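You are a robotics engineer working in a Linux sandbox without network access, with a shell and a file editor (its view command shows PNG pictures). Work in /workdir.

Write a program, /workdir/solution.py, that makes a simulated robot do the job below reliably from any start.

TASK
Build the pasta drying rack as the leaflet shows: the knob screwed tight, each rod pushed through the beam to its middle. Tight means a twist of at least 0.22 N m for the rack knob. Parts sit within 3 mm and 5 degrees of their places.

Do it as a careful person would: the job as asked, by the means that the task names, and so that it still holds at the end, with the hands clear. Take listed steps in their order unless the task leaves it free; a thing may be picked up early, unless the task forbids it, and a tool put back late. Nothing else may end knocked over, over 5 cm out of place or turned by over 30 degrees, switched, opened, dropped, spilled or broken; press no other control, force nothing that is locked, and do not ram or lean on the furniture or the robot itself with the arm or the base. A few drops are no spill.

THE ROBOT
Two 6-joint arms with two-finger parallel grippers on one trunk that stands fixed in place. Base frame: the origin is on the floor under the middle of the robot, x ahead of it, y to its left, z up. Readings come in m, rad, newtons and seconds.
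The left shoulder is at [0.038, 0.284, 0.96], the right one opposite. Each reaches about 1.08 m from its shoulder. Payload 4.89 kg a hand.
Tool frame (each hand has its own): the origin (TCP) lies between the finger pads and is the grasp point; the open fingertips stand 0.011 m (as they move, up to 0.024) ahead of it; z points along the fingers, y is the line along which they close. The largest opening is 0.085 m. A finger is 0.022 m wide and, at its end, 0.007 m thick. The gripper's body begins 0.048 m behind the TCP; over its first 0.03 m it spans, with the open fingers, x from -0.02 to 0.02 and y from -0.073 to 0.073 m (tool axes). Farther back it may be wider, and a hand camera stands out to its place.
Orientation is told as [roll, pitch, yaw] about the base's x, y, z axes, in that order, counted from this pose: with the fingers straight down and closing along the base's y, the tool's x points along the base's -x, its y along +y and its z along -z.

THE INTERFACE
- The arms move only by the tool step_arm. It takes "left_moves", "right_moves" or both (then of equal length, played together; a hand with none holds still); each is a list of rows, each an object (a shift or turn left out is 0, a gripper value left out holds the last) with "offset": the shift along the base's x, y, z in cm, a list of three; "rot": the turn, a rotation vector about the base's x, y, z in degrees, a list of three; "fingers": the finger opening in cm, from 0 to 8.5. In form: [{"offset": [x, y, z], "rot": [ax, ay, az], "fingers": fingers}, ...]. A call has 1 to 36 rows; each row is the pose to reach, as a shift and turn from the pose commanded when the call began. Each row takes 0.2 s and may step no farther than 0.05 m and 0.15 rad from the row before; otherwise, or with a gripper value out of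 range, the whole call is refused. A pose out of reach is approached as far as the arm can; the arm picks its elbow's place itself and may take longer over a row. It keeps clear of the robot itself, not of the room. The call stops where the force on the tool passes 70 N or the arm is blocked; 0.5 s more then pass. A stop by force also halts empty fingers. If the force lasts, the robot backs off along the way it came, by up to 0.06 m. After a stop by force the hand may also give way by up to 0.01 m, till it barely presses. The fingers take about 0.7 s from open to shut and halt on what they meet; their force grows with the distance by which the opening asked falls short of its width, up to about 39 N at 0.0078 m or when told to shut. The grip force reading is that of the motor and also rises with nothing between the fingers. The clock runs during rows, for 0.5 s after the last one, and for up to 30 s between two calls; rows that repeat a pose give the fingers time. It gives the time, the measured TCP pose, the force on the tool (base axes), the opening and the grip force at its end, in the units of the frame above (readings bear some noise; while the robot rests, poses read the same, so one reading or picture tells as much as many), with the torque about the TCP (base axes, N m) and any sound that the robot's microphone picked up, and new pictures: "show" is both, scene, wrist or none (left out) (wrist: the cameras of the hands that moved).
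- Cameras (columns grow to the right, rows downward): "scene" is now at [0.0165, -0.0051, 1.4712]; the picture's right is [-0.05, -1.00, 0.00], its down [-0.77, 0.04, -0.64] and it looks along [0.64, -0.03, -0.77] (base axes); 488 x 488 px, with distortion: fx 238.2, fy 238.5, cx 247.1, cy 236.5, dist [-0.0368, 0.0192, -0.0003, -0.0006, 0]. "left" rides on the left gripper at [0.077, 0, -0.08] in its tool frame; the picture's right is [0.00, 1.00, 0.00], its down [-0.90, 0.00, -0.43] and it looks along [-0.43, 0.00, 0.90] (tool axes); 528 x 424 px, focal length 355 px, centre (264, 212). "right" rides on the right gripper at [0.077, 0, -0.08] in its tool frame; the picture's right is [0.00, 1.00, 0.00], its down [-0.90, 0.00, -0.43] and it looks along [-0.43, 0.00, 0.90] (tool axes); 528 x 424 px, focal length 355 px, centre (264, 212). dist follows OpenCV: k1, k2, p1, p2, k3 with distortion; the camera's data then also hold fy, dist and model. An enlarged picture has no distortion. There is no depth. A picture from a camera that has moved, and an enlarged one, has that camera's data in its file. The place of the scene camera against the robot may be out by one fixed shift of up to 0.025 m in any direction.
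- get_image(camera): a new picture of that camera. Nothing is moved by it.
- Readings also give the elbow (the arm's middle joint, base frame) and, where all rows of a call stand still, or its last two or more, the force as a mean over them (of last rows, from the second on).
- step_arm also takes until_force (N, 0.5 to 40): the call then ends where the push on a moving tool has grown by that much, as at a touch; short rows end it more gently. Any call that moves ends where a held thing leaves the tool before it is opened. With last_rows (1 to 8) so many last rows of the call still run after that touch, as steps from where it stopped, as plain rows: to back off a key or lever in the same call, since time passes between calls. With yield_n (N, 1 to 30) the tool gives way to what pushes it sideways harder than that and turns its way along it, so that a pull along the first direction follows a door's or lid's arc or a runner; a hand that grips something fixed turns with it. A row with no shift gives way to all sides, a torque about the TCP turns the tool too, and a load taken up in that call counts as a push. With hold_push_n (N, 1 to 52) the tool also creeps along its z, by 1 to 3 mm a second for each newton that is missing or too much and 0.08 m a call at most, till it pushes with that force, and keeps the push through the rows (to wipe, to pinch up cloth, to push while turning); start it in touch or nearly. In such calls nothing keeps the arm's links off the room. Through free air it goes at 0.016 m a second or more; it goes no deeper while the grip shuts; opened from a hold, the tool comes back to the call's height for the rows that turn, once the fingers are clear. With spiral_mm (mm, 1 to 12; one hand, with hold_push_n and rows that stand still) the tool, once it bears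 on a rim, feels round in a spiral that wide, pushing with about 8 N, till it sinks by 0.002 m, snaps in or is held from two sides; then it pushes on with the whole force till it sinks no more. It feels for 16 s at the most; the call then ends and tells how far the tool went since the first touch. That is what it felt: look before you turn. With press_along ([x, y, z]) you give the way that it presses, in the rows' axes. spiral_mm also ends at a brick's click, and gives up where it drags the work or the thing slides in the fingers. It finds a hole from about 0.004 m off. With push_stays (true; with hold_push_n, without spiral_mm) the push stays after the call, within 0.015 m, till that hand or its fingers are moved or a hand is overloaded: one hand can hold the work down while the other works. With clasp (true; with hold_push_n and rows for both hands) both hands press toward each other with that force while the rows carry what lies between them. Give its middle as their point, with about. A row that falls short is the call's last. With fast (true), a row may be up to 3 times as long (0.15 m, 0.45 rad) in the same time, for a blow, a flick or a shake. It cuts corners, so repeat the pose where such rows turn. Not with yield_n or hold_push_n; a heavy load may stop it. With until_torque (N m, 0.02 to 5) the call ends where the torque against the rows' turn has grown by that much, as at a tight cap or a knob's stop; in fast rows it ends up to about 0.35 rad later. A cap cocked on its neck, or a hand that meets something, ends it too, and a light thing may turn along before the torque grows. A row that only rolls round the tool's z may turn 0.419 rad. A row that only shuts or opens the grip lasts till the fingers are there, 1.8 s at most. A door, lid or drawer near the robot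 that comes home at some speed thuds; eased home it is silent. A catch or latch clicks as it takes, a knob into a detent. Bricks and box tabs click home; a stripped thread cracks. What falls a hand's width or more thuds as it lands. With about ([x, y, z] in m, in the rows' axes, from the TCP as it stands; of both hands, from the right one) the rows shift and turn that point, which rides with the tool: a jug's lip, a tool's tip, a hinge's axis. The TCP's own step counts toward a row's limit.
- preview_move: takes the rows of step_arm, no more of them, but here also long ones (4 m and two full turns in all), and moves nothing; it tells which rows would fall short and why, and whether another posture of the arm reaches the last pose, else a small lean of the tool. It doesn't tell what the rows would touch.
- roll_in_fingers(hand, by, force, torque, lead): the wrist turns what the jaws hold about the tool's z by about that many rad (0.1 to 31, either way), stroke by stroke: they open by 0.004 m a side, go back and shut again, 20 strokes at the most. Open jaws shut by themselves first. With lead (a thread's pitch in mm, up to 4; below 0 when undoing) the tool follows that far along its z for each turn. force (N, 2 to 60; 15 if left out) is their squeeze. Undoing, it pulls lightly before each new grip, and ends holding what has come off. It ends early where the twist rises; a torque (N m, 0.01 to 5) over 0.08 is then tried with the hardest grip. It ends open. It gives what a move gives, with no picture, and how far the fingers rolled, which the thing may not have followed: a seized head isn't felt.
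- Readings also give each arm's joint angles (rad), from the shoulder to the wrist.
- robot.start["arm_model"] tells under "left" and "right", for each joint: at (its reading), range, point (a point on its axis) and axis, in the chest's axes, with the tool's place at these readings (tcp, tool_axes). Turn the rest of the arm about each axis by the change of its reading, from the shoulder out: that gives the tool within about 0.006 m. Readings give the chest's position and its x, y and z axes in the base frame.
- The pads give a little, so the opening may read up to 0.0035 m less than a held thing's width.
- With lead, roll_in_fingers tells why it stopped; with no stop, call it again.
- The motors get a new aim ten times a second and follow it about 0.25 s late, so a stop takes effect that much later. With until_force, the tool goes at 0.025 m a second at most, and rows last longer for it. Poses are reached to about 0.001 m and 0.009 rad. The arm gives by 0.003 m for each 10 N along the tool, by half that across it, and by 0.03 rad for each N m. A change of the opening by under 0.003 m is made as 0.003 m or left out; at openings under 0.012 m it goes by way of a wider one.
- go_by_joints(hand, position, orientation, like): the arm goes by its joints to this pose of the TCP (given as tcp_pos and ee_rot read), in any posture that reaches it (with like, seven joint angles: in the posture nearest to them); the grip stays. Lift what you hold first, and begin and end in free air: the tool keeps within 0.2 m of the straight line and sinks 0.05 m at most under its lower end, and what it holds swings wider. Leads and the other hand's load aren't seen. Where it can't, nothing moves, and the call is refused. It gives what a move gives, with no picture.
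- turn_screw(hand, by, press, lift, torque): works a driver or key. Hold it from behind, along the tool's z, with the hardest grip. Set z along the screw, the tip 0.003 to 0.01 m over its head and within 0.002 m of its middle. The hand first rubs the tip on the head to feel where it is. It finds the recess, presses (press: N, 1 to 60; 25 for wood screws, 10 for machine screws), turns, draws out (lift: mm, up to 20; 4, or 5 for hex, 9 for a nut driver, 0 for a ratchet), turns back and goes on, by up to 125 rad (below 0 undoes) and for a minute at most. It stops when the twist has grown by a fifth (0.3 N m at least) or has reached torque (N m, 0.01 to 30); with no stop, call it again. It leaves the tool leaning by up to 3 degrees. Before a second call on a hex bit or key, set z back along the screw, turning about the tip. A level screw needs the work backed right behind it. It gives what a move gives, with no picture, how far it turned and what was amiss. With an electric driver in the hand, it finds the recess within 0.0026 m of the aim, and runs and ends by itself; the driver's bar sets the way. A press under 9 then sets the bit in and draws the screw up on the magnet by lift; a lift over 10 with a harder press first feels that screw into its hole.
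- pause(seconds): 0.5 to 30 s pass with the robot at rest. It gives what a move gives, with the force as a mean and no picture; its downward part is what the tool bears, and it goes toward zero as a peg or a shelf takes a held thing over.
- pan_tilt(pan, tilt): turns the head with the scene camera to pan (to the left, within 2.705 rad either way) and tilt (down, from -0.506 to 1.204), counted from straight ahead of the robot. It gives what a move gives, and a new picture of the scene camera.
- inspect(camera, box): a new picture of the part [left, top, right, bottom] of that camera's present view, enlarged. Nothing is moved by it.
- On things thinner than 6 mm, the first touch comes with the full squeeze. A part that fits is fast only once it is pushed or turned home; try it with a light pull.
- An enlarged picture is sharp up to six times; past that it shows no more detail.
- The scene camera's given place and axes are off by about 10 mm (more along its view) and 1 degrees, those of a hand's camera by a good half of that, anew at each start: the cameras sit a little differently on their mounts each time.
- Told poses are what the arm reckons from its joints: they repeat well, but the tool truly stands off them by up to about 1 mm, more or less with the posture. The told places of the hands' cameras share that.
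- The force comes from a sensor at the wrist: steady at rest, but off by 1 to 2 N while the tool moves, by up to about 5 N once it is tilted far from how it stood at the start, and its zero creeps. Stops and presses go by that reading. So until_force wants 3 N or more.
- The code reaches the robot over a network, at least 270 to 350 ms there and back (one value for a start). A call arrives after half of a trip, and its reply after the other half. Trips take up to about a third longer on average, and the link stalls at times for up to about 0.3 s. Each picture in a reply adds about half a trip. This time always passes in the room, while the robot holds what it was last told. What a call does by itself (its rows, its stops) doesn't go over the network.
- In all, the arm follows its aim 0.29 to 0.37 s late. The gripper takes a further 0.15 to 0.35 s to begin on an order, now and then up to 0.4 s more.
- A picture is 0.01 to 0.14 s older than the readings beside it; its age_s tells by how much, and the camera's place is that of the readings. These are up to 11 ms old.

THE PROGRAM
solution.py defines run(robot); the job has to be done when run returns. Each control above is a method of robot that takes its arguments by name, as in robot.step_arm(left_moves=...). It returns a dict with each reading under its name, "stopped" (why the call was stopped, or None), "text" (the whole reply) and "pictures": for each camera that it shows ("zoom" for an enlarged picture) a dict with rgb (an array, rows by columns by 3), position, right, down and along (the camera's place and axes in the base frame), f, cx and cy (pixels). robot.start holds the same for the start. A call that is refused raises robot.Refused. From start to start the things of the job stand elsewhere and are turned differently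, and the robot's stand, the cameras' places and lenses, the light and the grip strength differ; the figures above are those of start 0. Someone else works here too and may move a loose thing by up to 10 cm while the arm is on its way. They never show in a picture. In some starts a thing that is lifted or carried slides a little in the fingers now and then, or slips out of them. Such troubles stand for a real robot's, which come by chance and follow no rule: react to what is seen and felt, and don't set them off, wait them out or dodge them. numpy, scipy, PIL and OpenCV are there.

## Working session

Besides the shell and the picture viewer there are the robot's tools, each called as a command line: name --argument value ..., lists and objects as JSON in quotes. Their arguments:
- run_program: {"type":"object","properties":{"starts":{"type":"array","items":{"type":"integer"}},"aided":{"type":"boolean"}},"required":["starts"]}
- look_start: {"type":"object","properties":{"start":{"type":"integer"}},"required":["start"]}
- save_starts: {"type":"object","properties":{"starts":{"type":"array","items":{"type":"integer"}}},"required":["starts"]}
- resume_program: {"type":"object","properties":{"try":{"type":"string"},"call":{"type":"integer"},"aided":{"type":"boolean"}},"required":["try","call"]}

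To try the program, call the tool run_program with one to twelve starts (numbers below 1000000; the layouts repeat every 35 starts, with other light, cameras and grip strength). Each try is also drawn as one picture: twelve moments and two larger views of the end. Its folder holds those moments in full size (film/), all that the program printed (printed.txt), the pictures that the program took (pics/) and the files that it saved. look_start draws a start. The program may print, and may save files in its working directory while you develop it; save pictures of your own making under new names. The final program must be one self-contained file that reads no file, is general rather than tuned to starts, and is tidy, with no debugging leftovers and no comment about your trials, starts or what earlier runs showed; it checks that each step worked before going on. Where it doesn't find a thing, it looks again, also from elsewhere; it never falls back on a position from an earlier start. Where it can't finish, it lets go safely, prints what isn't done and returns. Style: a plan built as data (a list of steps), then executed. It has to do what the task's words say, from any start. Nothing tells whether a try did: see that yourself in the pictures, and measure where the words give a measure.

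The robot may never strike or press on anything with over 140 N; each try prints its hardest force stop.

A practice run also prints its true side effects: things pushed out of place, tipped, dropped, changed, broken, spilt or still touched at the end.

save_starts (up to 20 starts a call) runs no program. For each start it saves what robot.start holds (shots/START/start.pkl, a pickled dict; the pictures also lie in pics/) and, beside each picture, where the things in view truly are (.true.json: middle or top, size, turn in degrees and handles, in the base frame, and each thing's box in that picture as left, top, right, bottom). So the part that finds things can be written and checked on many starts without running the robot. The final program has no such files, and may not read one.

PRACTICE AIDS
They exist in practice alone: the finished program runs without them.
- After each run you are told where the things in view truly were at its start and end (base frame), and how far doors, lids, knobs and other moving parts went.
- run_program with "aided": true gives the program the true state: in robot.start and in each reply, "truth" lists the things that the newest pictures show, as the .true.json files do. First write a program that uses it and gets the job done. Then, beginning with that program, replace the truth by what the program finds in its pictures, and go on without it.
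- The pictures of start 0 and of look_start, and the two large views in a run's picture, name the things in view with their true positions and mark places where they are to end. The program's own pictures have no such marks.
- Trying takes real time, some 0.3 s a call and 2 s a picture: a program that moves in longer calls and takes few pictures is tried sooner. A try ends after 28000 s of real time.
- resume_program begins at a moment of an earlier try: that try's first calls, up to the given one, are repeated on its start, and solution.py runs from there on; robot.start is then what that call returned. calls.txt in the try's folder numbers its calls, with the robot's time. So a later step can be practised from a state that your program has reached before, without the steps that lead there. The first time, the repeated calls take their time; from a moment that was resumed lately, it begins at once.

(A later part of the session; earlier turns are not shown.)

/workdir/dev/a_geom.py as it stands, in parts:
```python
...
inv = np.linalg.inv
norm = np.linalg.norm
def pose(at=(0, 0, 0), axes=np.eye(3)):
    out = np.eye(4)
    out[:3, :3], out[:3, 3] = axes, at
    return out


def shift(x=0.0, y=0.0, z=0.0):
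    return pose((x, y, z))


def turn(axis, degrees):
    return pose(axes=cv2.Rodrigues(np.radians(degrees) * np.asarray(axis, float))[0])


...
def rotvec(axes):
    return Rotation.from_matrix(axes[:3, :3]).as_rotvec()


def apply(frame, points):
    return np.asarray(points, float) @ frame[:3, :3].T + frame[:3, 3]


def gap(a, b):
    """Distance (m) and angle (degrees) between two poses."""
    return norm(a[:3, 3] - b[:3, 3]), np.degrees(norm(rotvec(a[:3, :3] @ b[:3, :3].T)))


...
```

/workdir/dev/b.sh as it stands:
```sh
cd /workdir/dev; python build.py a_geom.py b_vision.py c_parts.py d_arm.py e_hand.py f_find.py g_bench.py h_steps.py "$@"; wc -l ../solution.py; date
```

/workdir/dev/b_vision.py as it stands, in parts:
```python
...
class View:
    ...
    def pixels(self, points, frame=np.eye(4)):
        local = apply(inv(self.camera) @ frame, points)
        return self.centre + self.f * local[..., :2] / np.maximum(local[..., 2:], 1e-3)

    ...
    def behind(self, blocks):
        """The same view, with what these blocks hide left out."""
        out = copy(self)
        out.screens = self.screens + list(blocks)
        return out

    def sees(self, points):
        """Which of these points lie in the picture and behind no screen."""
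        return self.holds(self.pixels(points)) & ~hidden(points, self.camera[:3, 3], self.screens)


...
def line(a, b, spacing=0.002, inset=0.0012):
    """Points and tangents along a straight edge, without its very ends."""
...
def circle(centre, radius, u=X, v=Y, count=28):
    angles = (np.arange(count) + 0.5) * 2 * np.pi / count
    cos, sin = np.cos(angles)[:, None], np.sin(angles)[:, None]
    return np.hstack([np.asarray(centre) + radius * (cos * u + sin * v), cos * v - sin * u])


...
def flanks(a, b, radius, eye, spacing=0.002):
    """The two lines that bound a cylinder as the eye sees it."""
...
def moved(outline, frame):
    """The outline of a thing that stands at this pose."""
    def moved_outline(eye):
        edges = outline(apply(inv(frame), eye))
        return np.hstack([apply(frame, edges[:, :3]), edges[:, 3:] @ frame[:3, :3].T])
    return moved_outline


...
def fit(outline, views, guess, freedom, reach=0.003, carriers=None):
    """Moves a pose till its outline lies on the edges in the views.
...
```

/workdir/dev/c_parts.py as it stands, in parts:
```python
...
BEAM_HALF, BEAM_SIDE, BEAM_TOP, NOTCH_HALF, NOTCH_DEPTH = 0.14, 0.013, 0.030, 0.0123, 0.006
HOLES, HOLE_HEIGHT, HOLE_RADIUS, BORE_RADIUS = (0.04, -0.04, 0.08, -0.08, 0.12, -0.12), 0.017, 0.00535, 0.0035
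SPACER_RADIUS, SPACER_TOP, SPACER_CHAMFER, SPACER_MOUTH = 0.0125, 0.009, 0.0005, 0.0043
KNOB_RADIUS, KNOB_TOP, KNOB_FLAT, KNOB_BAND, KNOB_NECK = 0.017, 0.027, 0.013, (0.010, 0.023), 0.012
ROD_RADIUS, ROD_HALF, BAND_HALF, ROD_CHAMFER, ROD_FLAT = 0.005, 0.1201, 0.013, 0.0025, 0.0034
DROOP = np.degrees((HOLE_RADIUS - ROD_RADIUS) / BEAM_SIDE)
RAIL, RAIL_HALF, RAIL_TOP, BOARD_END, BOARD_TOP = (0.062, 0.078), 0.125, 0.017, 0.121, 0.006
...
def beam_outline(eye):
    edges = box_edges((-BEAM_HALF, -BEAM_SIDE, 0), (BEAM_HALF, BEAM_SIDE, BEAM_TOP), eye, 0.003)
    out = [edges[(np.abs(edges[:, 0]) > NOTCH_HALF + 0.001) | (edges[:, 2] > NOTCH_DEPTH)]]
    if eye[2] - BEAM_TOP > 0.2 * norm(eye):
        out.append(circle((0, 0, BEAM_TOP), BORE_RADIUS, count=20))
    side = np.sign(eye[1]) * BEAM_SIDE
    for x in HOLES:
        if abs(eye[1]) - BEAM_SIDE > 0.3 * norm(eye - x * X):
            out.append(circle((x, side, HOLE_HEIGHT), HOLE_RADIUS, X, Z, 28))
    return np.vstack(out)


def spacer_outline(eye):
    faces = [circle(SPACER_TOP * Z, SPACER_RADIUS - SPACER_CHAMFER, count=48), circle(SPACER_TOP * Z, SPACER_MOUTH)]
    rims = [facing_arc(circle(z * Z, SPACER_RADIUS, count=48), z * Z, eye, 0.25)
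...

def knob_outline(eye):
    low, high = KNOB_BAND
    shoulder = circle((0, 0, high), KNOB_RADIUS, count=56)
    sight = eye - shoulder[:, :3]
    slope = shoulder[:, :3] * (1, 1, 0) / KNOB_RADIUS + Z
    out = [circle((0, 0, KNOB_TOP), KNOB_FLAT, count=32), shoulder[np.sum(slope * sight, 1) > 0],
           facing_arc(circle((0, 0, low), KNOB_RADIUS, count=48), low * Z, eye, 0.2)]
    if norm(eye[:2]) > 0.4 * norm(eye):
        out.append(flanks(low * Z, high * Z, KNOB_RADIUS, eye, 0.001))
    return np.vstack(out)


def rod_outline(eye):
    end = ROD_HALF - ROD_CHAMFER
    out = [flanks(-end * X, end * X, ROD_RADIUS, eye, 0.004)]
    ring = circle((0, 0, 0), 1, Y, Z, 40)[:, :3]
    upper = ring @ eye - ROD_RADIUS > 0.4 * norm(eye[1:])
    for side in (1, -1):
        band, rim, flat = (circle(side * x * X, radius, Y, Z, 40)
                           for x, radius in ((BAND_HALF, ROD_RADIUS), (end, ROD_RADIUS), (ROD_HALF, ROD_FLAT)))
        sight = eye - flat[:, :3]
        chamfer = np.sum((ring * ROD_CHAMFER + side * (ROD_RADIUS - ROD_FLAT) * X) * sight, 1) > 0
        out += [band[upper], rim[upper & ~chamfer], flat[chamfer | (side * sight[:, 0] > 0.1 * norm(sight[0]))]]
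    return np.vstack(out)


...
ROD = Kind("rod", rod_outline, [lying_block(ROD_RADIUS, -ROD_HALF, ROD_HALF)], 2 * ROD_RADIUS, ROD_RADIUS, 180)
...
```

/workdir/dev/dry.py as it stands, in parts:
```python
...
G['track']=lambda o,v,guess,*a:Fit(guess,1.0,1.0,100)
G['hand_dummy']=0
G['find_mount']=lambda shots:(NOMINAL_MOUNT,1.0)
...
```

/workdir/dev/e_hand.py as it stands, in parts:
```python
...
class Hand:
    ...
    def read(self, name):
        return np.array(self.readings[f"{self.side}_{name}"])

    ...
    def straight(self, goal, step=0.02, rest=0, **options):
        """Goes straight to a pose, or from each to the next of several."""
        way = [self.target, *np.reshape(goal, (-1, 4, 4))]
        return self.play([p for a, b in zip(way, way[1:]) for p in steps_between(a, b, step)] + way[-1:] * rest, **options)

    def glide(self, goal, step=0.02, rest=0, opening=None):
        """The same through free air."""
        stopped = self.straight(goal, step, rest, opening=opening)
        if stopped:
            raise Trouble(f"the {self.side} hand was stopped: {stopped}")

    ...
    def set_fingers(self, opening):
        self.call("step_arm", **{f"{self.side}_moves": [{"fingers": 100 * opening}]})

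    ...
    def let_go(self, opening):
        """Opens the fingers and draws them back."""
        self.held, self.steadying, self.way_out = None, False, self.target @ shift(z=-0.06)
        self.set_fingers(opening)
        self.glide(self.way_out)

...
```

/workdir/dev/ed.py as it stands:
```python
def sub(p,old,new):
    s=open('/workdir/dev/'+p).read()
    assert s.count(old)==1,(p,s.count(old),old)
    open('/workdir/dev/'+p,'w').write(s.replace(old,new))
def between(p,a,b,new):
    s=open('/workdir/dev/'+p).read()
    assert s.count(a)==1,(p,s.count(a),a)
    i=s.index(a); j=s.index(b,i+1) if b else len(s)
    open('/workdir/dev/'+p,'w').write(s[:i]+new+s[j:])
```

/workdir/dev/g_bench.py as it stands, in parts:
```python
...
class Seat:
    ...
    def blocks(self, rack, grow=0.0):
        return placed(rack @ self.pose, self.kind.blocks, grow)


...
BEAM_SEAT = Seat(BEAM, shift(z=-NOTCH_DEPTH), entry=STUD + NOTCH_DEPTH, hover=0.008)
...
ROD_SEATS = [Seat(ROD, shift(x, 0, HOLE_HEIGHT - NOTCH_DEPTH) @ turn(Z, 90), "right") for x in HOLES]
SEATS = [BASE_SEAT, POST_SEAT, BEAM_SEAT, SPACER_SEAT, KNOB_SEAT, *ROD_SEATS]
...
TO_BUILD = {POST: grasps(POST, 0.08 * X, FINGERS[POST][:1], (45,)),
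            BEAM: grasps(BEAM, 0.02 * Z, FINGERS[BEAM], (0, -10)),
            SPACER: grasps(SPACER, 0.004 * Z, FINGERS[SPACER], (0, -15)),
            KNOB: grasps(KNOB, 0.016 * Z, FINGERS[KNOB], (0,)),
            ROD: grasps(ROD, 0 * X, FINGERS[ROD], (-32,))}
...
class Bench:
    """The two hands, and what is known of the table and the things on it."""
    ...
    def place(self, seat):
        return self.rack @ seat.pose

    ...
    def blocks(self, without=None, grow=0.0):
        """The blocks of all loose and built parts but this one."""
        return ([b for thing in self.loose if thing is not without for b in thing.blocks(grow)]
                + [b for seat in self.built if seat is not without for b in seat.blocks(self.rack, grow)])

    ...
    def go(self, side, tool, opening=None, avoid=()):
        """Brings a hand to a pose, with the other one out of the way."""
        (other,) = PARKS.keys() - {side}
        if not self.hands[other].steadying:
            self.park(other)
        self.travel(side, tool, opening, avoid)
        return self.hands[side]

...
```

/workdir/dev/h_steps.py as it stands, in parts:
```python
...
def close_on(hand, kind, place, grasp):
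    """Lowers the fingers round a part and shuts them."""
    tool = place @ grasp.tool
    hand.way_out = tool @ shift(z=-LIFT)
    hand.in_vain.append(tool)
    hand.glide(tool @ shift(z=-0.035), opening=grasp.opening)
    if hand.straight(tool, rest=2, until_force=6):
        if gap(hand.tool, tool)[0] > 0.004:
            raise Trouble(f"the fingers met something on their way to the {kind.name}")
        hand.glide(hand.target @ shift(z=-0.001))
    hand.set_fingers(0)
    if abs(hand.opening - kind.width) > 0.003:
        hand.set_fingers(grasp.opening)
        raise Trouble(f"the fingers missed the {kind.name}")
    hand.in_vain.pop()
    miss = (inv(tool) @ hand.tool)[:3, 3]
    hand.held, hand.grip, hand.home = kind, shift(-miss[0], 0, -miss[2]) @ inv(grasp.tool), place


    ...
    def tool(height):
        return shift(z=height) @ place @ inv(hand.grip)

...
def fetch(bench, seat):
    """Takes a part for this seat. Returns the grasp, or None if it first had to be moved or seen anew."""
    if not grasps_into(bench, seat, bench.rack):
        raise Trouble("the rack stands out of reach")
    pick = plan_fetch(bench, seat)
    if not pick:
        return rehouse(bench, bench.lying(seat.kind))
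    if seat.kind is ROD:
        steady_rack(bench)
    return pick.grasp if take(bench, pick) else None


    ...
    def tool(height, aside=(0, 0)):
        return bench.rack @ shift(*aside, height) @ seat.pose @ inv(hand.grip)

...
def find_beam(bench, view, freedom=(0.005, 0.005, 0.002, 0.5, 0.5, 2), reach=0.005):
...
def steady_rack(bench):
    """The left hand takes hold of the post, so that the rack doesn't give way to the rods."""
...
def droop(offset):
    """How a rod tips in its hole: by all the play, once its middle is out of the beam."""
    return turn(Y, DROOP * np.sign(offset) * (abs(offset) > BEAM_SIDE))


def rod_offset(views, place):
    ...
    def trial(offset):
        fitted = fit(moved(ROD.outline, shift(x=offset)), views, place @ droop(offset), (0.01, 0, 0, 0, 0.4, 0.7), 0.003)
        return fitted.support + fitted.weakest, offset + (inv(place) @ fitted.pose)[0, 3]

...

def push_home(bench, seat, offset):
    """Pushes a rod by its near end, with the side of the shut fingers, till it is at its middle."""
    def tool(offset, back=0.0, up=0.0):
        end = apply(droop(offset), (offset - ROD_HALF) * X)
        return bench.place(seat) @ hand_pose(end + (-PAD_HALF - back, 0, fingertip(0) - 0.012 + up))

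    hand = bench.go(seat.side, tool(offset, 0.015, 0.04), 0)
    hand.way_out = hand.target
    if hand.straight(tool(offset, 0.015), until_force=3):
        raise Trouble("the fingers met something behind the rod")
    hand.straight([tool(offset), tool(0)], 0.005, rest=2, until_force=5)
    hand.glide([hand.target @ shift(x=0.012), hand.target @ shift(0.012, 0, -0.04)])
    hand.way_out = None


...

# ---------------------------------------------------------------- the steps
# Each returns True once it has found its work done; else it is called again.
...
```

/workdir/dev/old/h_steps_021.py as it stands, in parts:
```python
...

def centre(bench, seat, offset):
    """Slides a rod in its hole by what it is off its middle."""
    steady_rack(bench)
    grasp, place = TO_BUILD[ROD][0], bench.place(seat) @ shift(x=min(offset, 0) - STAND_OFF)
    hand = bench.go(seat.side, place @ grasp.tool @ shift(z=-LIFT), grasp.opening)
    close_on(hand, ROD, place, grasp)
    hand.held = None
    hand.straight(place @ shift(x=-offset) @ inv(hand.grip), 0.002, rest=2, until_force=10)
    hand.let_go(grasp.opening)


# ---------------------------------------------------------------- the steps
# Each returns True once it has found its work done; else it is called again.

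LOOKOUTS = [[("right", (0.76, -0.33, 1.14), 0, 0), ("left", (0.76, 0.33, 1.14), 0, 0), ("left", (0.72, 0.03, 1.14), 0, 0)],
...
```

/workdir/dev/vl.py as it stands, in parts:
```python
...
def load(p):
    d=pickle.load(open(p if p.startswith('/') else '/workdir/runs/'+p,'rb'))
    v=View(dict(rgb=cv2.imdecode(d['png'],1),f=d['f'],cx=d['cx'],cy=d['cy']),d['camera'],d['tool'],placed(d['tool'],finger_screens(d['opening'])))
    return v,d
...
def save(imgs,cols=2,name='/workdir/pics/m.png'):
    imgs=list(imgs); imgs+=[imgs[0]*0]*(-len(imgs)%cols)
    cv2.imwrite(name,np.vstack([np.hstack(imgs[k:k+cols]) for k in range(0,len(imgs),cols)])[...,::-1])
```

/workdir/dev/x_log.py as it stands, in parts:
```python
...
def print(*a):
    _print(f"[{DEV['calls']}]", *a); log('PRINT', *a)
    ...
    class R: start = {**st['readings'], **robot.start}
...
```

```bash
cd /workdir/dev; for r in 019_start2 019_start3 020_start9; do echo == $r; grep -B3 -A12 'let go rod' ../runs/$r/log.txt | grep 'until_force=10\|let go\|rod_offsets' | sed 's/step_arm right_moves//; s/  */ /g; s/ o 0.*stopped/ stopped/' | cut -c1-150 | head -20; done
```

```text
== 019_start2
[231] =1 until_force=10 t 695.2 at [0.8119 0.0892 1.0067] F [ 0.6 -2.8 0.1] M [0.2 0. 0.05] o 0.01 28.8 
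[231] let go rod mm [-0.8 1.1 -0.3] deg [-0.1 -0.1 0.1]
[235] fit f235_036_rod_offsets_rod S 0.92 W 0.91 148 moved mm [ 0.1 0.3 -1.3] deg [-0. 0. 0.] at [0.8495 0.123 0.9908] 42.9
[255] =26 until_force=10 t 750.1 at [0.7587 0.1487 1.0072] F [ 0.7 -2. -0.2] M [0.15 0.04 0.06] o 0.01 29.6 
[256] =1 until_force=10 t 751.3 at [0.7587 0.1486 1.0073] F [ 0.9 -1.4 -0.7] M [0.12 0.05 0.06] o 0.01 29.0 
[256] let go rod mm [0.2 0.5 0.5] deg [-0.1 0.1 0.1]
[260] fit f260_043_rod_offsets_rod S 0.89 W 0.89 148 moved mm [-0. 0.4 -0. ] deg [-0. 0.6 0.1] at [0.7951 0.1818 0.9918] 42.8
[279] =26 until_force=10 t 803.2 at [0.8405 0.0603 1.008 ] F [ 0.1 -0.8 -0.4] M [0.08 0.01 0.06] o 0.01 28.9 
[280] =1 until_force=10 t 804.5 at [0.8405 0.0603 1.0081] F [ 0.2 -0.9 -0.2] M [0.08 0.04 0.07] o 0.01 28.4 
[280] let go rod mm [-0.2 0.4 0.7] deg [ 0.1 0.2 -0. ]
[284] fit f284_050_rod_offsets_rod S 0.95 W 0.94 148 moved mm [ 1. 0.6 -1.5] deg [-0. -0. -0.1] at [0.8774 0.0943 0.9902] 42.9
[302] =26 until_force=10 t 855.3 at [0.7327 0.1786 1.0059] F [ 0.5 -1.7 0.1] M [0.2 0.04 0.11] o 0.01 28.8 
[303] =1 until_force=10 t 856.5 at [0.7327 0.1785 1.0059] F [ 0.5 -1.7 0.2] M [0.21 0.04 0.12] o 0.01 28.6 
[303] let go rod mm [ 0.1 0.3 -0.5] deg [ 0.2 -0.1 -0. ]
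[307] fit f307_057_rod_offsets_rod S 0.96 W 0.92 148 moved mm [ 1.3 -0.2 -0. ] deg [-0. 0.3 0.2] at [0.7697 0.212 0.9913] 43.0
[324] =26 until_force=10 t 903.9 at [0.8681 0.0311 1.0077] F [ 0.3 -1.5 -0.7] M [0.18 0.02 0.1 ] o 0.01 28.6 
[325] =1 until_force=10 t 905.1 at [0.8681 0.031 1.0077] F [ 0.3 -1.6 -0.8] M [0.21 0.02 0.11] o 0.01 29.3 
[325] let go rod mm [ 0.3 -0. 0.4] deg [0. 0. 0.1]
[329] fit f329_064_rod_offsets_rod S 0.95 W 0.95 150 moved mm [ 0.7 0.2 -0.1] deg [-0. 0.2 0.1] at [0.9051 0.0649 0.9907] 43.1
[348] =26 until_force=10 t 956.6 at [0.7051 0.2083 1.0067] F [ 0.8 -2.3 -0.3] M [0.17 0.05 0.06] o 0.01 28.8 
== 019_start3
[208] =26 until_force=10 t 630.6 at [ 0.748 -0.003 1.0073] F [ 0. -0.2 0.5] M [-0.09 0.09 0. ] o 0.0099 21.6 
[209] =1 until_force=10 t 631.9 at [ 0.7481 -0.003 1.0073] F [0.4 0.1 0.4] M [-0.09 0.14 0.01] o 0.0099 21.9 
[209] let go rod mm [-0.1 0.6 0.2] deg [ 0.1 -0.1 -0.4]
[213] fit f213_034_rod_offsets_rod S 0.91 W 0.89 148 moved mm [ 0.3 0.2 -1.6] deg [-0. -0. -0.4] at [0.7856 0.0299 0.9898] 41.9
[232] =26 until_force=10 t 682.4 at [0.6954 0.056 1.0078] F [ 0.3 0.7 -0.1] M [-0.16 0.18 0.03] o 0.0099 21.9 
[233] =1 until_force=10 t 683.5 at [0.6951 0.0561 1.0077] F [0.5 0.5 0.2] M [-0.15 0.18 0.02] o 0.0099 22.1 
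[233] let go rod mm [0.4 0.3 1.2] deg [ 0.1 -0.2 0.1]
[237] fit f237_041_rod_offsets_rod S 0.95 W 0.95 162 moved mm [-0. -0.2 -1.2] deg [0. 0. 0.2] at [0.7316 0.0886 0.9899] 42.3
[257] =26 until_force=10 t 735.9 at [ 0.7762 -0.0331 1.0065] F [0.2 0.7 1.3] M [-0.14 0.13 0. ] o 0.0099 22.1 
[258] =1 until_force=10 t 737.1 at [ 0.7761 -0.0332 1.0066] F [-0.2 0.9 1.1] M [-0.18 0.1 -0.01] o 0.0099 21.7 
[258] let go rod mm [-0.1 -0.3 0.1] deg [-0.1 -0. 0.1]
[262] fit f262_048_rod_offsets_rod S 0.98 W 0.98 162 moved mm [ 0.1 -0.3 -1.1] deg [ 0. -0.2 0.1] at [ 0.8127 -0.0003 0.99 ] 42.3
[282] =26 until_force=10 t 791.5 at [0.6689 0.0862 1.0074] F [0.2 0.7 0.8] M [-0.18 0.15 0.02] o 0.0099 21.8 
[283] =1 until_force=10 t 792.6 at [0.6688 0.0873 1.0073] F [0.3 0.7 1.2] M [-0.2 0.18 0.01] o 0.0099 21.9 
[283] let go rod mm [0.3 0.8 0.7] deg [ 0.1 0.4 -0.2]
[287] fit f287_055_rod_offsets_rod S 0.96 W 0.95 150 moved mm [ 0.1 0.1 -0.1] deg [ 0. 0.3 -0.2] at [0.705 0.119 0.9905] 41.8
[302] =26 until_force=10 t 835.4 at [ 0.8026 -0.0618 1.0066] F [0.3 0.1 1. ] M [-0.09 0.17 0.04] o 0.0099 21.4 
[303] =1 until_force=10 t 836.5 at [ 0.8027 -0.0619 1.0066] F [0.8 0.2 0.6] M [-0.09 0.2 0.04] o 0.0099 21.7 
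[303] let go rod mm [ 0.4 0.1 -0. ] deg [ 0.1 0.2 -0.1]
[307] fit f307_062_rod_offsets_rod S 0.99 W 0.99 150 moved mm [ 0.6 0.1 -0.1] deg [-0. 0. -0.1] at [ 0.8396 -0.0292 0.9906] 41.8
== 020_start9
[198] =26 until_force=10 t 573.6 at [0.7533 0.0012 1.0023] F [ 0.4 -1.6 -2.2] M [ 0.26 -0.06 0.1 ] o 0.0096 33.2 
[199] =1 until_force=10 t 574.8 at [0.7533 0.0012 1.0024] F [ 0.6 -0.9 -2. ] M [ 0.17 -0.04 0.07] o 0.0096 32.6 
[199] let go rod mm [-0. 0.1 -0.7] deg [-0.1 -0.1 0. ]
[203] fit f203_052_rod_offsets_rod S 0.85 W 0.77 148 moved mm [0.1 0.4 0. ] deg [-0. 0.4 0.3] at [0.7865 0.0351 0.9914] 44.9
[221] =26 until_force=10 t 636.7 at [0.6971 0.0573 1.0014] F [ 0.8 -0.7 -2.1] M [ 0.15 -0.03 0.09] o 0.0096 33.1 
[222] =1 until_force=10 t 637.8 at [0.697 0.0572 1.0014] F [ 0.4 -0.8 -1.7] M [ 0.15 -0.05 0.08] o 0.0096 32.9 
[222] let go rod mm [-0.2 -0.8 -0.6] deg [-0.4 -0.1 0.1]
[226] fit f226_080_rod_offsets_rod S 0.94 W 0.91 162 moved mm [-0.4 -0.4 0. ] deg [-0. 0.4 0. ] at [0.7305 0.0912 0.9914] 44.5
[242] =26 until_force=10 t 688.8 at [ 0.7805 -0.028 1.0017] F [ 0.7 -1. -1.9] M [ 0.2 -0.03 0.09] o 0.0096 32.5 
[243] =1 until_force=10 t 689.9 at [ 0.7806 -0.028 1.0018] F [ 0.3 -0.7 -2.4] M [ 0.19 -0.09 0.06] o 0.0096 32.5 
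[243] let go rod mm [-0.2 -0.1 -0.3] deg [-0.2 -0.1 0.1]
[247] fit f247_098_rod_offsets_rod S 0.92 W 0.85 150 moved mm [0.3 0.2 0. ] deg [-0. 0.1 0.1] at [0.8148 0.0063 0.991 ] 44.7
[262] =26 until_force=10 t 744.2 at [0.6701 0.0876 1.0021] F [ 0.2 -1. -2. ] M [ 0.21 -0.08 0.06] o 0.0096 32.9 
[263] =1 until_force=10 t 745.4 at [0.6701 0.0876 1.0021] F [ 0.1 -0.9 -1.9] M [ 0.21 -0.08 0.05] o 0.0096 32.4 
[263] let go rod mm [-0. -0. 0.] deg [ 0.5 -0. -0. ]
[267] fit f267_126_rod_offsets_rod S 0.89 W 0.72 148 moved mm [1.3 0.1 0. ] deg [-0. 0.3 0.2] at [0.7038 0.1223 0.9909] 44.7
[285] =26 until_force=10 t 794.7 at [ 0.807 -0.0569 1.0077] F [ 0.6 -1.4 -3. ] M [ 0.25 -0.06 0.09] o 0.01 32.6 
[286] =1 until_force=10 t 795.8 at [ 0.807 -0.0569 1.0077] F [ 0.6 -1.3 -3.4] M [ 0.26 -0.09 0.08] o 0.01 32.6 
[286] let go rod mm [-0.6 0.2 0.6] deg [ 0.2 0.2 -0.2]
[290] fit f290_134_rod_offsets_rod S 0.99 W 0.97 150 moved mm [0.7 0.4 0. ] deg [ 0. 0.3 -0.4] at [ 0.8426 -0.0214 0.9909] 44.1
```

```bash
cd /workdir/dev; export OMP_NUM_THREADS=1 OPENBLAS_NUM_THREADS=1; cat > t_r5.py <<'E'
from vl import *
import re,collections
D=collections.defaultdict(list)
for run in sorted(glob.glob('/workdir/runs/02[01]_start*')+glob.glob('/workdir/runs/019_start*')):
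    log=open(run+'/log.txt').read()
    for m in re.finditer(r'\[(\d+)\]   fit f\d+_\d+_rod_offsets_rod S ([\d.]+) W ([\d.]+) \d+ moved mm \[ *(\S+).*? at \[(.*?)\]',log):
        c,S,W,off,at=int(m[1]),float(m[2]),float(m[3]),float(m[4]),np.array(m[5].split(),float)
        if W<0.8 or abs(off)>4: continue
        try: v,d=load(f'{run}/v{c:03d}.pkl')
        except Exception: continue
        b=Bench.__new__(Bench); b.rack=d['rack']; b.built=[SEATS[k] for k in d['built']]; b.loose=[]
        find_beam(b,v)
        tb=[t for t in d['truth'] if t['name']=='rack beam'][0]
        seat=min(ROD_SEATS,key=lambda s:abs((inv(b.place(s))@pose(at))[1,3])); pl=b.place(seat)
        rods=[apply(inv(pl),np.array(t['centre'])-np.array(tb['centre'])+apply(b.place(BEAM_SEAT),0.015*Z)) for t in d['truth'] if t['name']=='drying rod']
        true=min(rods,key=lambda p:abs(p[1])+abs(p[2]))
        w=v.behind(b.blocks(seat))
        for name,z,pitch in (('z0',0,0.4),('z-.35',-0.00035,0.4),('z-.35 p0',-0.00035,0.0),('z-.7',-0.0007,0.4)):
            f=fit(moved(ROD.outline,shift(off/1000,0,z)),[w],pl,(0.01,0,0,0,pitch,0.7),0.003); e=inv(pl)@f.pose
            D[name].append((off+e[0,3]*1000-true[0]*1000,np.degrees(rotvec(e))[1],f.support,f.weakest,true[2]*1000))
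for k,v in D.items(): print(k,len(v),np.mean(v,0),np.std(v,0))
E
python t_r5.py
```

```text
z0 129 [-0.447  0.411  0.936  0.954 -0.383] [0.593 0.292 0.054 0.063 0.552]
z-.35 129 [-0.201  0.32   0.929  0.955 -0.383] [0.592 0.302 0.074 0.062 0.552]
z-.35 p0 129 [ 0.095  0.     0.914  0.95  -0.383] [0.569 0.    0.086 0.066 0.552]
z-.7 129 [ 0.015  0.263  0.919  0.955 -0.383] [0.584 0.294 0.086 0.062 0.552]
```

```bash
cd /workdir/dev; export OMP_NUM_THREADS=1 OPENBLAS_NUM_THREADS=1; cat > /tmp/e1.py <<'E'
import sys; sys.path.insert(0,'/workdir/dev')
from ed import *
between('h_steps.py','def push_home','# ---------------------------------------------------------------- the steps','''def centre(bench, seat, offset):
    """Takes a rod near its end, holds it level so that it doesn't bind, and slides it to its middle."""
    steady_rack(bench)
    grasp, hold = TO_BUILD[ROD][0], max(-0.1, -0.16 - offset)
    place = bench.place(seat) @ droop(offset) @ shift(x=offset + hold)
    hand = bench.go(seat.side, place @ grasp.tool @ shift(z=-0.035), grasp.opening)
    close_on(hand, ROD, place, grasp)
    hand.held = None
    level, home = (bench.place(seat) @ shift(x=hold + x) @ inv(hand.grip) for x in (offset, 0))
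    hand.straight([level] * 3 + [home], 0.003, rest=2, until_force=5)
    hand.let_go(grasp.opening)


''')
sub('h_steps.py','''fit(moved(ROD.outline, shift(x=offset)), views, place @ droop(offset), (0.01, 0, 0, 0, 0.4, 0.7), 0.003)''',
 '''fit(moved(ROD.outline, shift(offset, 0, -PLAY)), views, place @ droop(offset), (0.01, 0, 0, 0, 0.3, 0.7), 0.003)''')
sub('h_steps.py','turn(Y, DROOP * np.sign(offset)','turn(Y, np.degrees(PLAY / BEAM_SIDE) * np.sign(offset)')
sub('c_parts.py','DROOP = np.degrees((HOLE_RADIUS - ROD_RADIUS) / BEAM_SIDE)','PLAY = HOLE_RADIUS - ROD_RADIUS')
sub('h_steps.py','        push_home(bench, seat, offset)\n','        centre(bench, seat, offset)\n')
sub('h_steps.py','''        steady_rack(bench)
        (push_home if offset < 0 else draw_back)(bench, seat, offset)
''','''        centre(bench, seat, offset)
''')
sub('h_steps.py','''    hand.glide(tool @ shift(z=-0.035), opening=grasp.opening)
    if hand.straight(tool, rest=2, until_force=6):''','''    if gap(hand.target, tool)[0] > 0.04 or abs(hand.opening - grasp.opening) > 0.003:
        hand.glide(tool @ shift(z=-0.035), opening=grasp.opening)
    if hand.straight(tool, rest=2, until_force=6):''')
sub('e_hand.py','''        self.held, self.steadying, self.way_out = None, False, self.target @ shift(z=-0.06)
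        self.set_fingers(opening)
        self.glide(self.way_out)''','''        self.held, self.steadying = None, False
        self.set_fingers(opening)
        self.aim = self.told
        self.way_out = self.target @ shift(z=-0.06)
        self.glide(self.way_out)''')
sub('dry.py',"G['hand_dummy']=0","G['rod_offset']=lambda *a:0.0")
E
python /tmp/e1.py; timeout 500 python dry.py 8 6 2>&1 | tail -5; for s in 0 2 3 9 12 13; do echo == $s; grep 'TOSS\|VIEWS' ../runs/021_start$s/log.txt | tr '\n' ' '; echo; python - <<E
import pickle,glob
vs=sorted(glob.glob('/workdir/runs/021_start$s/v*.pkl')); seen={}
import re
c0=int(re.search(r'\[(\d+)\] VIEWS',open('/workdir/runs/021_start$s/log.txt').read())[1])
vs=[v for v in vs if int(v[-7:-4])>c0]
print([v[-7:-4] for v in vs])
T={}
for v in vs:
    d=pickle.load(open(v,'rb'))
    for t in d['truth']:
        T[(t['name'],round(t['centre'][0],2),round(t['centre'][1],2))]=t
for t in T.values():
    if t['name']!='drying rod' or abs(t['centre'][2]-0.757)>0.0005: print('  ',t['name'],t['centre'],t['yaw'],t['tilt'])
E
done
```

```text
8 t883 pics89 cpu9 elbow0.49 site (0.76 0.06 -45) beam:l0>(0.83 0.27 0) post:l0>(0.96 0.36 150) base:r0>(0.76 0.06 45) spac:l27>(0.92 0.18 0) r32 r33 r32 r33 r32 r33 r32 r33 r32!24 r33 r32!24 r33
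6 t846 pics86 cpu9 elbow0.42 site (0.76 0.06 -45) beam:l0>(0.83 0.42 0) post:l0>(0.97 0.07 135) base:r0>(0.76 0.06 45) r32 r33 r32 r33 r32 r33 r33 r33 r32!24 r33 r37!20 r33
== 0
[122] TOSS beam from [0.839 0.196 0.953] [132] TOSS spacer ring from [0.827 0.157 0.939] [142] TOSS knob from [0.774 0.109 1.083] [153] TOSS rod from [ 0.727 -0.028  1.112] [163] TOSS rod from [ 0.74  -0.016  1.187] [165] VIEWS 
['167', '170', '172', '174', '176', '179', '181', '184', '186', '189', '192', '194', '196', '198', '200']
   pasta rack base [0.76, 0.06, 0.758] -45.0 0
   rack post [0.76, 0.06, 0.884] -135.0 0
   rack beam [0.846, 0.264, 0.755] 174.0 0
   spacer ring [0.842, 0.214, 0.744] -180.0 180
   drying rod [0.755, -0.041, 0.765] -45.0 90
   drying rod [0.841, -0.103, 0.745] 138.0 90
   rack knob [0.73, 0.155, 0.773] 178.0 180
   rod rest [0.932, -0.394, 0.748] -115.0 0
   leaflet [1.193, -0.003, 0.873] -96.0 0
== 2
[118] TOSS beam from [0.895 0.266 0.942] [129] TOSS spacer ring from [0.855 0.072 1.089] [139] TOSS knob from [0.838 0.106 1.13 ] [150] TOSS rod from [ 0.888 -0.213  0.976] [161] TOSS rod from [0.704 0.148 1.112] [163] VIEWS 
['165', '168', '170', '172', '174', '177', '179', '182', '184', '187', '190', '192', '195', '197']
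   pasta rack base [0.821, 0.151, 0.758] -45.0 0
   rack post [0.821, 0.151, 0.884] -135.0 0
   rack beam [0.891, 0.32, 0.755] -31.0 0
   spacer ring [0.86, 0.001, 0.744] -179.0 180
   drying rod [0.412, 0.069, 0.005] 122.0 90
   drying rod [0.854, -0.297, 0.758] 78.0 84
   rack knob [0.803, -0.027, 0.753] 37.0 180
   rod rest [0.841, -0.395, 0.748] -96.0 0
   leaflet [1.231, -0.07, 0.873] -81.0 0
== 3
[103] TOSS beam from [0.829 0.273 0.929] [118] TOSS knob from [0.772 0.11  1.082] [129] TOSS rod from [ 0.865 -0.237  0.958] [139] TOSS rod from [ 0.749 -0.044  1.131] [141] VIEWS 
['143', '146', '148', '150', '152', '155', '157', '160', '162', '165', '168', '170', '172', '174', '176', '178']
   pasta rack base [0.759, 0.06, 0.758] 135.0 0
   rack post [0.759, 0.06, 0.884] -135.0 0
   rack beam [0.808, 0.356, 0.755] -13.0 0
   spacer ring [0.905, 0.303, 0.744] -42.0 0
   drying rod [0.782, -0.206, 0.745] -49.0 90
   drying rod [0.885, -0.278, 0.76] -148.0 83
   rack knob [0.781, 0.148, 0.773] -146.0 0
   rod rest [0.851, -0.355, 0.748] -90.0 0
== 9
[97] TOSS beam from [0.826 0.141 0.995] [107] TOSS spacer ring from [0.774 0.108 1.08 ] [117] TOSS knob from [0.773 0.109 1.082] [128] TOSS rod from [ 0.801 -0.103  1.13 ] [138] TOSS rod from [0.616 0.046 1.104] [140] VIEWS 
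['142', '145', '147', '149', '151', '154', '156', '159', '161', '164', '167', '169', '171', '173', '175']
   pasta rack base [0.759, 0.061, 0.758] 44.0 0
   rack post [0.759, 0.061, 0.884] -136.0 0
   rack beam [0.835, 0.183, 0.755] -27.0 0
   spacer ring [0.782, 0.114, 0.764] 14.0 0
   drying rod [0.033, -0.411, 0.005] 131.0 90
   drying rod [0.827, -0.119, 0.745] -98.0 90
   rack knob [0.805, 0.166, 0.772] -17.0 128
   rod rest [0.793, -0.315, 0.748] -86.0 0
   leaflet [1.205, -0.007, 0.873] -96.0 0
== 12
[105] TOSS beam from [0.794 0.095 1.08 ] [115] TOSS spacer ring from [0.791 0.124 1.057] [125] TOSS knob from [0.785 0.139 1.143] [136] TOSS rod from [ 0.728 -0.03   1.111] [146] TOSS rod from [ 0.77  -0.093  1.082] [148] VIEWS 
['150', '153', '155', '157', '159', '162', '164', '167', '169', '172', '175', '177', '179', '181']
   pasta rack base [0.76, 0.06, 0.758] 45.0 0
   rack post [0.76, 0.06, 0.884] -135.0 0
   rack beam [0.846, 0.175, 0.753] -38.0 90
   spacer ring [0.845, 0.174, 0.77] 76.0 0
   drying rod [0.71, -0.049, 0.762] -64.0 81
   drying rod [0.789, -0.185, 0.745] -98.0 90
   rack knob [1.023, 0.022, 0.757] 110.0 160
   rod rest [0.83, -0.368, 0.748] -74.0 0
   leaflet [1.142, -0.149, 0.873] -87.0 0
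== 13
[104] TOSS beam from [0.904 0.301 0.878] [116] TOSS knob from [0.829 0.221 0.929] [127] TOSS rod from [ 0.782 -0.138  1.096] [137] TOSS rod from [ 0.739 -0.051  1.122] [139] VIEWS 
['141', '144', '146', '148', '150', '153', '155', '158', '160', '163', '166', '168', '170', '172']
   pasta rack base [0.76, 0.062, 0.758] -45.0 0
   rack post [0.76, 0.062, 0.884] -135.0 0
   rack beam [0.94, 0.32, 0.753] 65.0 90
   drying rod [0.795, -0.16, 0.745] -99.0 90
   drying rod [0.769, -0.08, 0.745] -93.0 90
   rack knob [0.92, 0.419, 0.753] 23.0 180
   rod rest [0.8, -0.363, 0.748] -79.0 0
   spacer ring [0.648, 0.309, 0.744] 104.0 0
   leaflet [1.134, -0.024, 0.873] -94.0 0
```

```bash
cd /workdir/dev; export OMP_NUM_THREADS=1 OPENBLAS_NUM_THREADS=1; cat > t_d1.py <<'E'
from vl import *
import re
imgs=[]
for s,name in ((0,'rack knob'),(2,'rack knob'),(3,'rack knob'),(9,'rack knob'),(12,'rack knob'),(13,'rack knob'),(9,'spacer ring'),(12,'spacer ring'),(13,'rack beam')):
    run=f'/workdir/runs/021_start{s}'
    c0=int(re.search(r'\[(\d+)\] VIEWS',open(run+'/log.txt').read())[1])
    c=[]
    for p in sorted(glob.glob(run+'/v*.pkl')):
        if int(p[-7:-4])<c0: continue
        v,d=load(p)
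        for t in d['truth']:
            if t['name']==name and v.sees(np.array([t['centre']]))[0]: c.append((norm(v.camera[:3,3]-t['centre']),p,t))
    c.sort(key=lambda e:e[0])
    for dist,p,t in (c[0],c[2]):
        v,d=load(p); px=v.pixels(np.array([t['centre']]))[0]; r=0.045*v.f/dist
        M=np.array([[130/r,0,130-px[0]*130/r],[0,130/r,130-px[1]*130/r]])
        im=cv2.warpAffine(v.rgb,M,(260,260),flags=cv2.INTER_CUBIC).clip(0,255).astype(np.uint8)
        cv2.putText(im,f"{s}:{p[-7:-4]} t{t['tilt']} d{dist:.2f}",(3,14),0,0.5,(255,0,255)); imgs.append(im)
save(imgs,6)
E
python t_d1.py
```

```text
(no output)
```

View /workdir/pics/m.png

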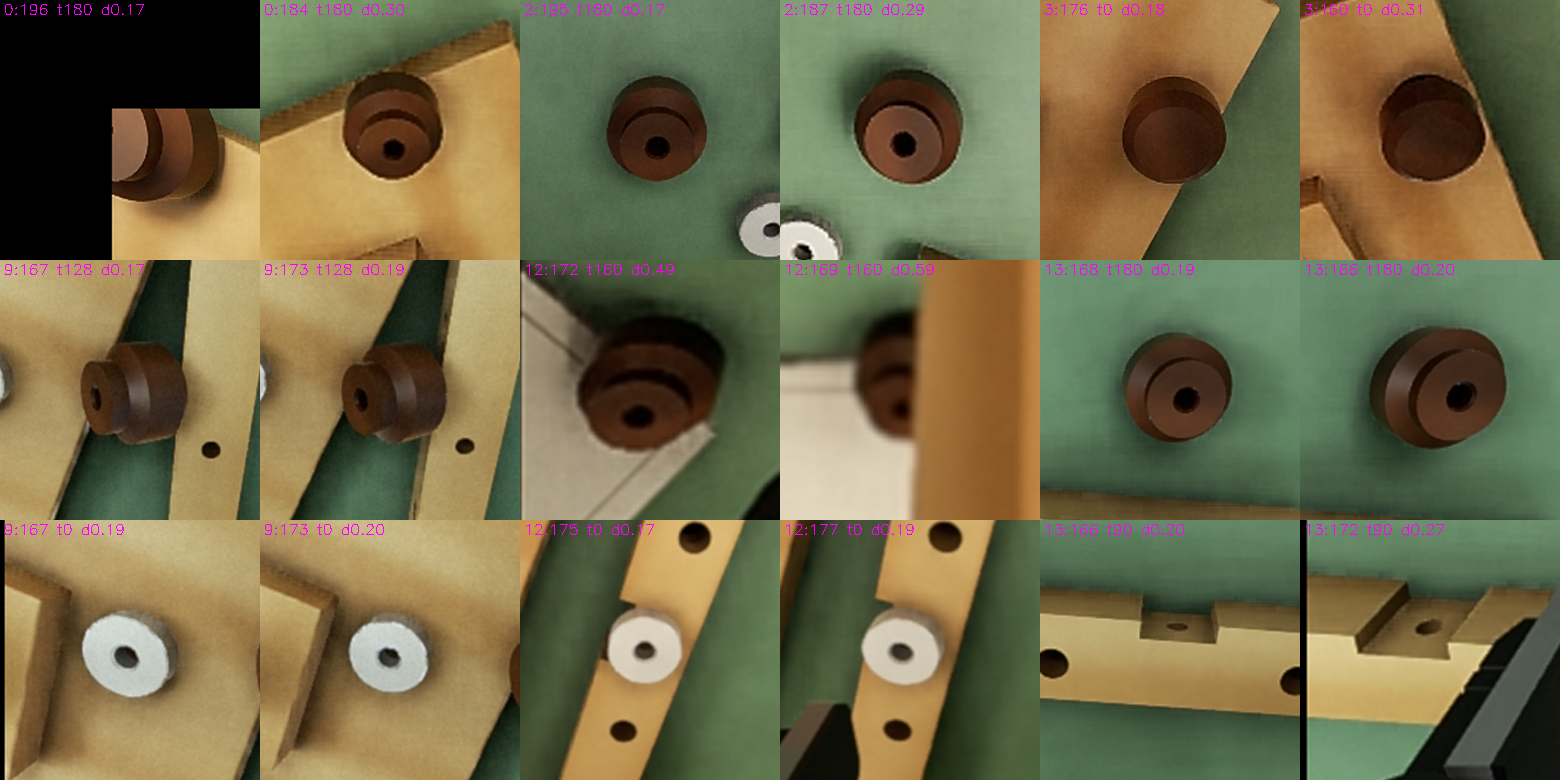

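```bash
cd /workdir/dev; export OMP_NUM_THREADS=1 OPENBLAS_NUM_THREADS=1; cp c_parts.py old/c_parts_021.py; cat > /tmp/e1.py <<'E'
import sys; sys.path.insert(0,'/workdir/dev')
from ed import *
between('c_parts.py','def knob_outline','def rod_outline','''def knob_outline(eye):
    radii, heights = np.array(KNOB_PROFILE).T
    out = [circle(z * Z, radius, count=int(3000 * radius)) for radius, z in KNOB_PROFILE] + [circle(0 * Z, KNOB_BORE)]
    if norm(eye[:2]) > 0.4 * norm(eye):
        out += [flanks(heights[k] * Z, heights[k + 1] * Z, radii[k], eye, 0.001) for k in (0, 2)]
    edges = np.vstack(out)
    sight = eye - edges[:, :3]
    rays = edges[:, None, :3] + np.arange(0.0015, 0.04, 0.002)[:, None] * (sight / norm(sight, axis=1)[:, None])[:, None]
    inside = norm(rays[..., :2], axis=-1) < np.interp(rays[..., 2], heights, radii, 0, 0)
    return edges[~inside.any(1)]


''')
sub('c_parts.py','KNOB_RADIUS, KNOB_TOP, KNOB_FLAT, KNOB_BAND, KNOB_NECK = 0.017, 0.027, 0.013, (0.010, 0.023), 0.012',
 'KNOB_RADIUS, KNOB_TOP, KNOB_BORE = 0.017, 0.027, 0.0033\nKNOB_PROFILE = [(0.012, 0), (0.012, 0.006), (KNOB_RADIUS, 0.010), (KNOB_RADIUS, 0.023), (0.013, KNOB_TOP)]   # radius, height')
sub('c_parts.py','''        out.append(circle((0, 0, BEAM_TOP), BORE_RADIUS, count=20))
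    side = np.sign(eye[1]) * BEAM_SIDE
''','''        out.append(circle((0, 0, BEAM_TOP), BORE_RADIUS, count=20))
    side = np.sign(eye[1]) * BEAM_SIDE
    if eye[2] < 0.5 * norm(eye):
        notch = [(-NOTCH_HALF, -side, 0), (-NOTCH_HALF, side, 0), (-NOTCH_HALF, side, NOTCH_DEPTH),
                 (NOTCH_HALF, side, NOTCH_DEPTH), (NOTCH_HALF, side, 0), (NOTCH_HALF, -side, 0)]
        lines = [line(a, b, 0.001) for a, b in zip(notch, notch[1:])]
        out += lines if eye[2] < -0.1 * norm(eye) else lines[1:-1]
    if eye[2] < -0.4 * norm(eye):
        out.append(circle((0, 0, NOTCH_DEPTH), BORE_RADIUS, count=20))
''')
E
python /tmp/e1.py; cat > t_k1.py <<'E'
from vl import *
import re
O={}; exec(''.join(open(f'/workdir/dev/{f}.py').read() for f in ('a_geom','b_vision','old/c_parts_021')),O)
old=O['knob_outline']; R=[]
for run in sorted(glob.glob('/workdir/runs/02[01]_start*')):
    log=open(run+'/log.txt').read()
    for m in re.finditer(r'\[(\d+)\]   fit f\d+_\d+_(locate|sight|regard)_knob S ([\d.]+) W ([\d.]+) (.*)',log):
        c=int(m[1])
        try: v,d=load(f'{run}/v{c:03d}.pkl')
        except Exception: continue
        if m[2]=='regard':
            g=v.tool@d['grip']; fr=(0.002,0.0003,0.002,0.3,2,0); vs=[v]
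        else:
            g=pose(np.array(re.search(r'at \[(.*?)\]',m[5])[1].split(),float)); fr=(0.005,0.005,0.0005,0,0,0); vs=[v]
            if m[2]=='sight': vs.append(load(f'{run}/v{c-2:03d}.pkl')[0]); fr=(0.003,0.003,0.003,0.2,0.2,0)
        a,b=(fit(o,vs,g,fr,0.003) for o in (old,knob_outline)); e=inv(a.pose)@b.pose
        R.append((m[2],a.quality,b.quality,*(e[:3,3]*1000),np.degrees(norm(rotvec(e)))))
for k in ('locate','regard','sight'):
    A=np.array([r[1:] for r in R if r[0]==k]); print(k,len(A),A.mean(0),A.min(0),A.max(0))
E
python t_k1.py
```

```text
locate 28 [0.942 0.936 0.    0.001 0.001 0.   ] [ 0.854  0.859 -0.022 -0.006 -0.06   0.   ] [0.991 0.989 0.03  0.011 0.038 0.   ]
regard 35 [ 0.873  0.888  0.006  0.003 -0.007  0.045] [ 0.667  0.691 -0.055 -0.035 -0.053  0.001] [0.945 0.932 0.054 0.029 0.038 0.084]
sight 14 [ 0.826  0.825  0.013 -0.006  0.014  0.074] [ 0.566  0.569 -0.034 -0.042 -0.005  0.013] [0.943 0.934 0.094 0.036 0.045 0.227]
```

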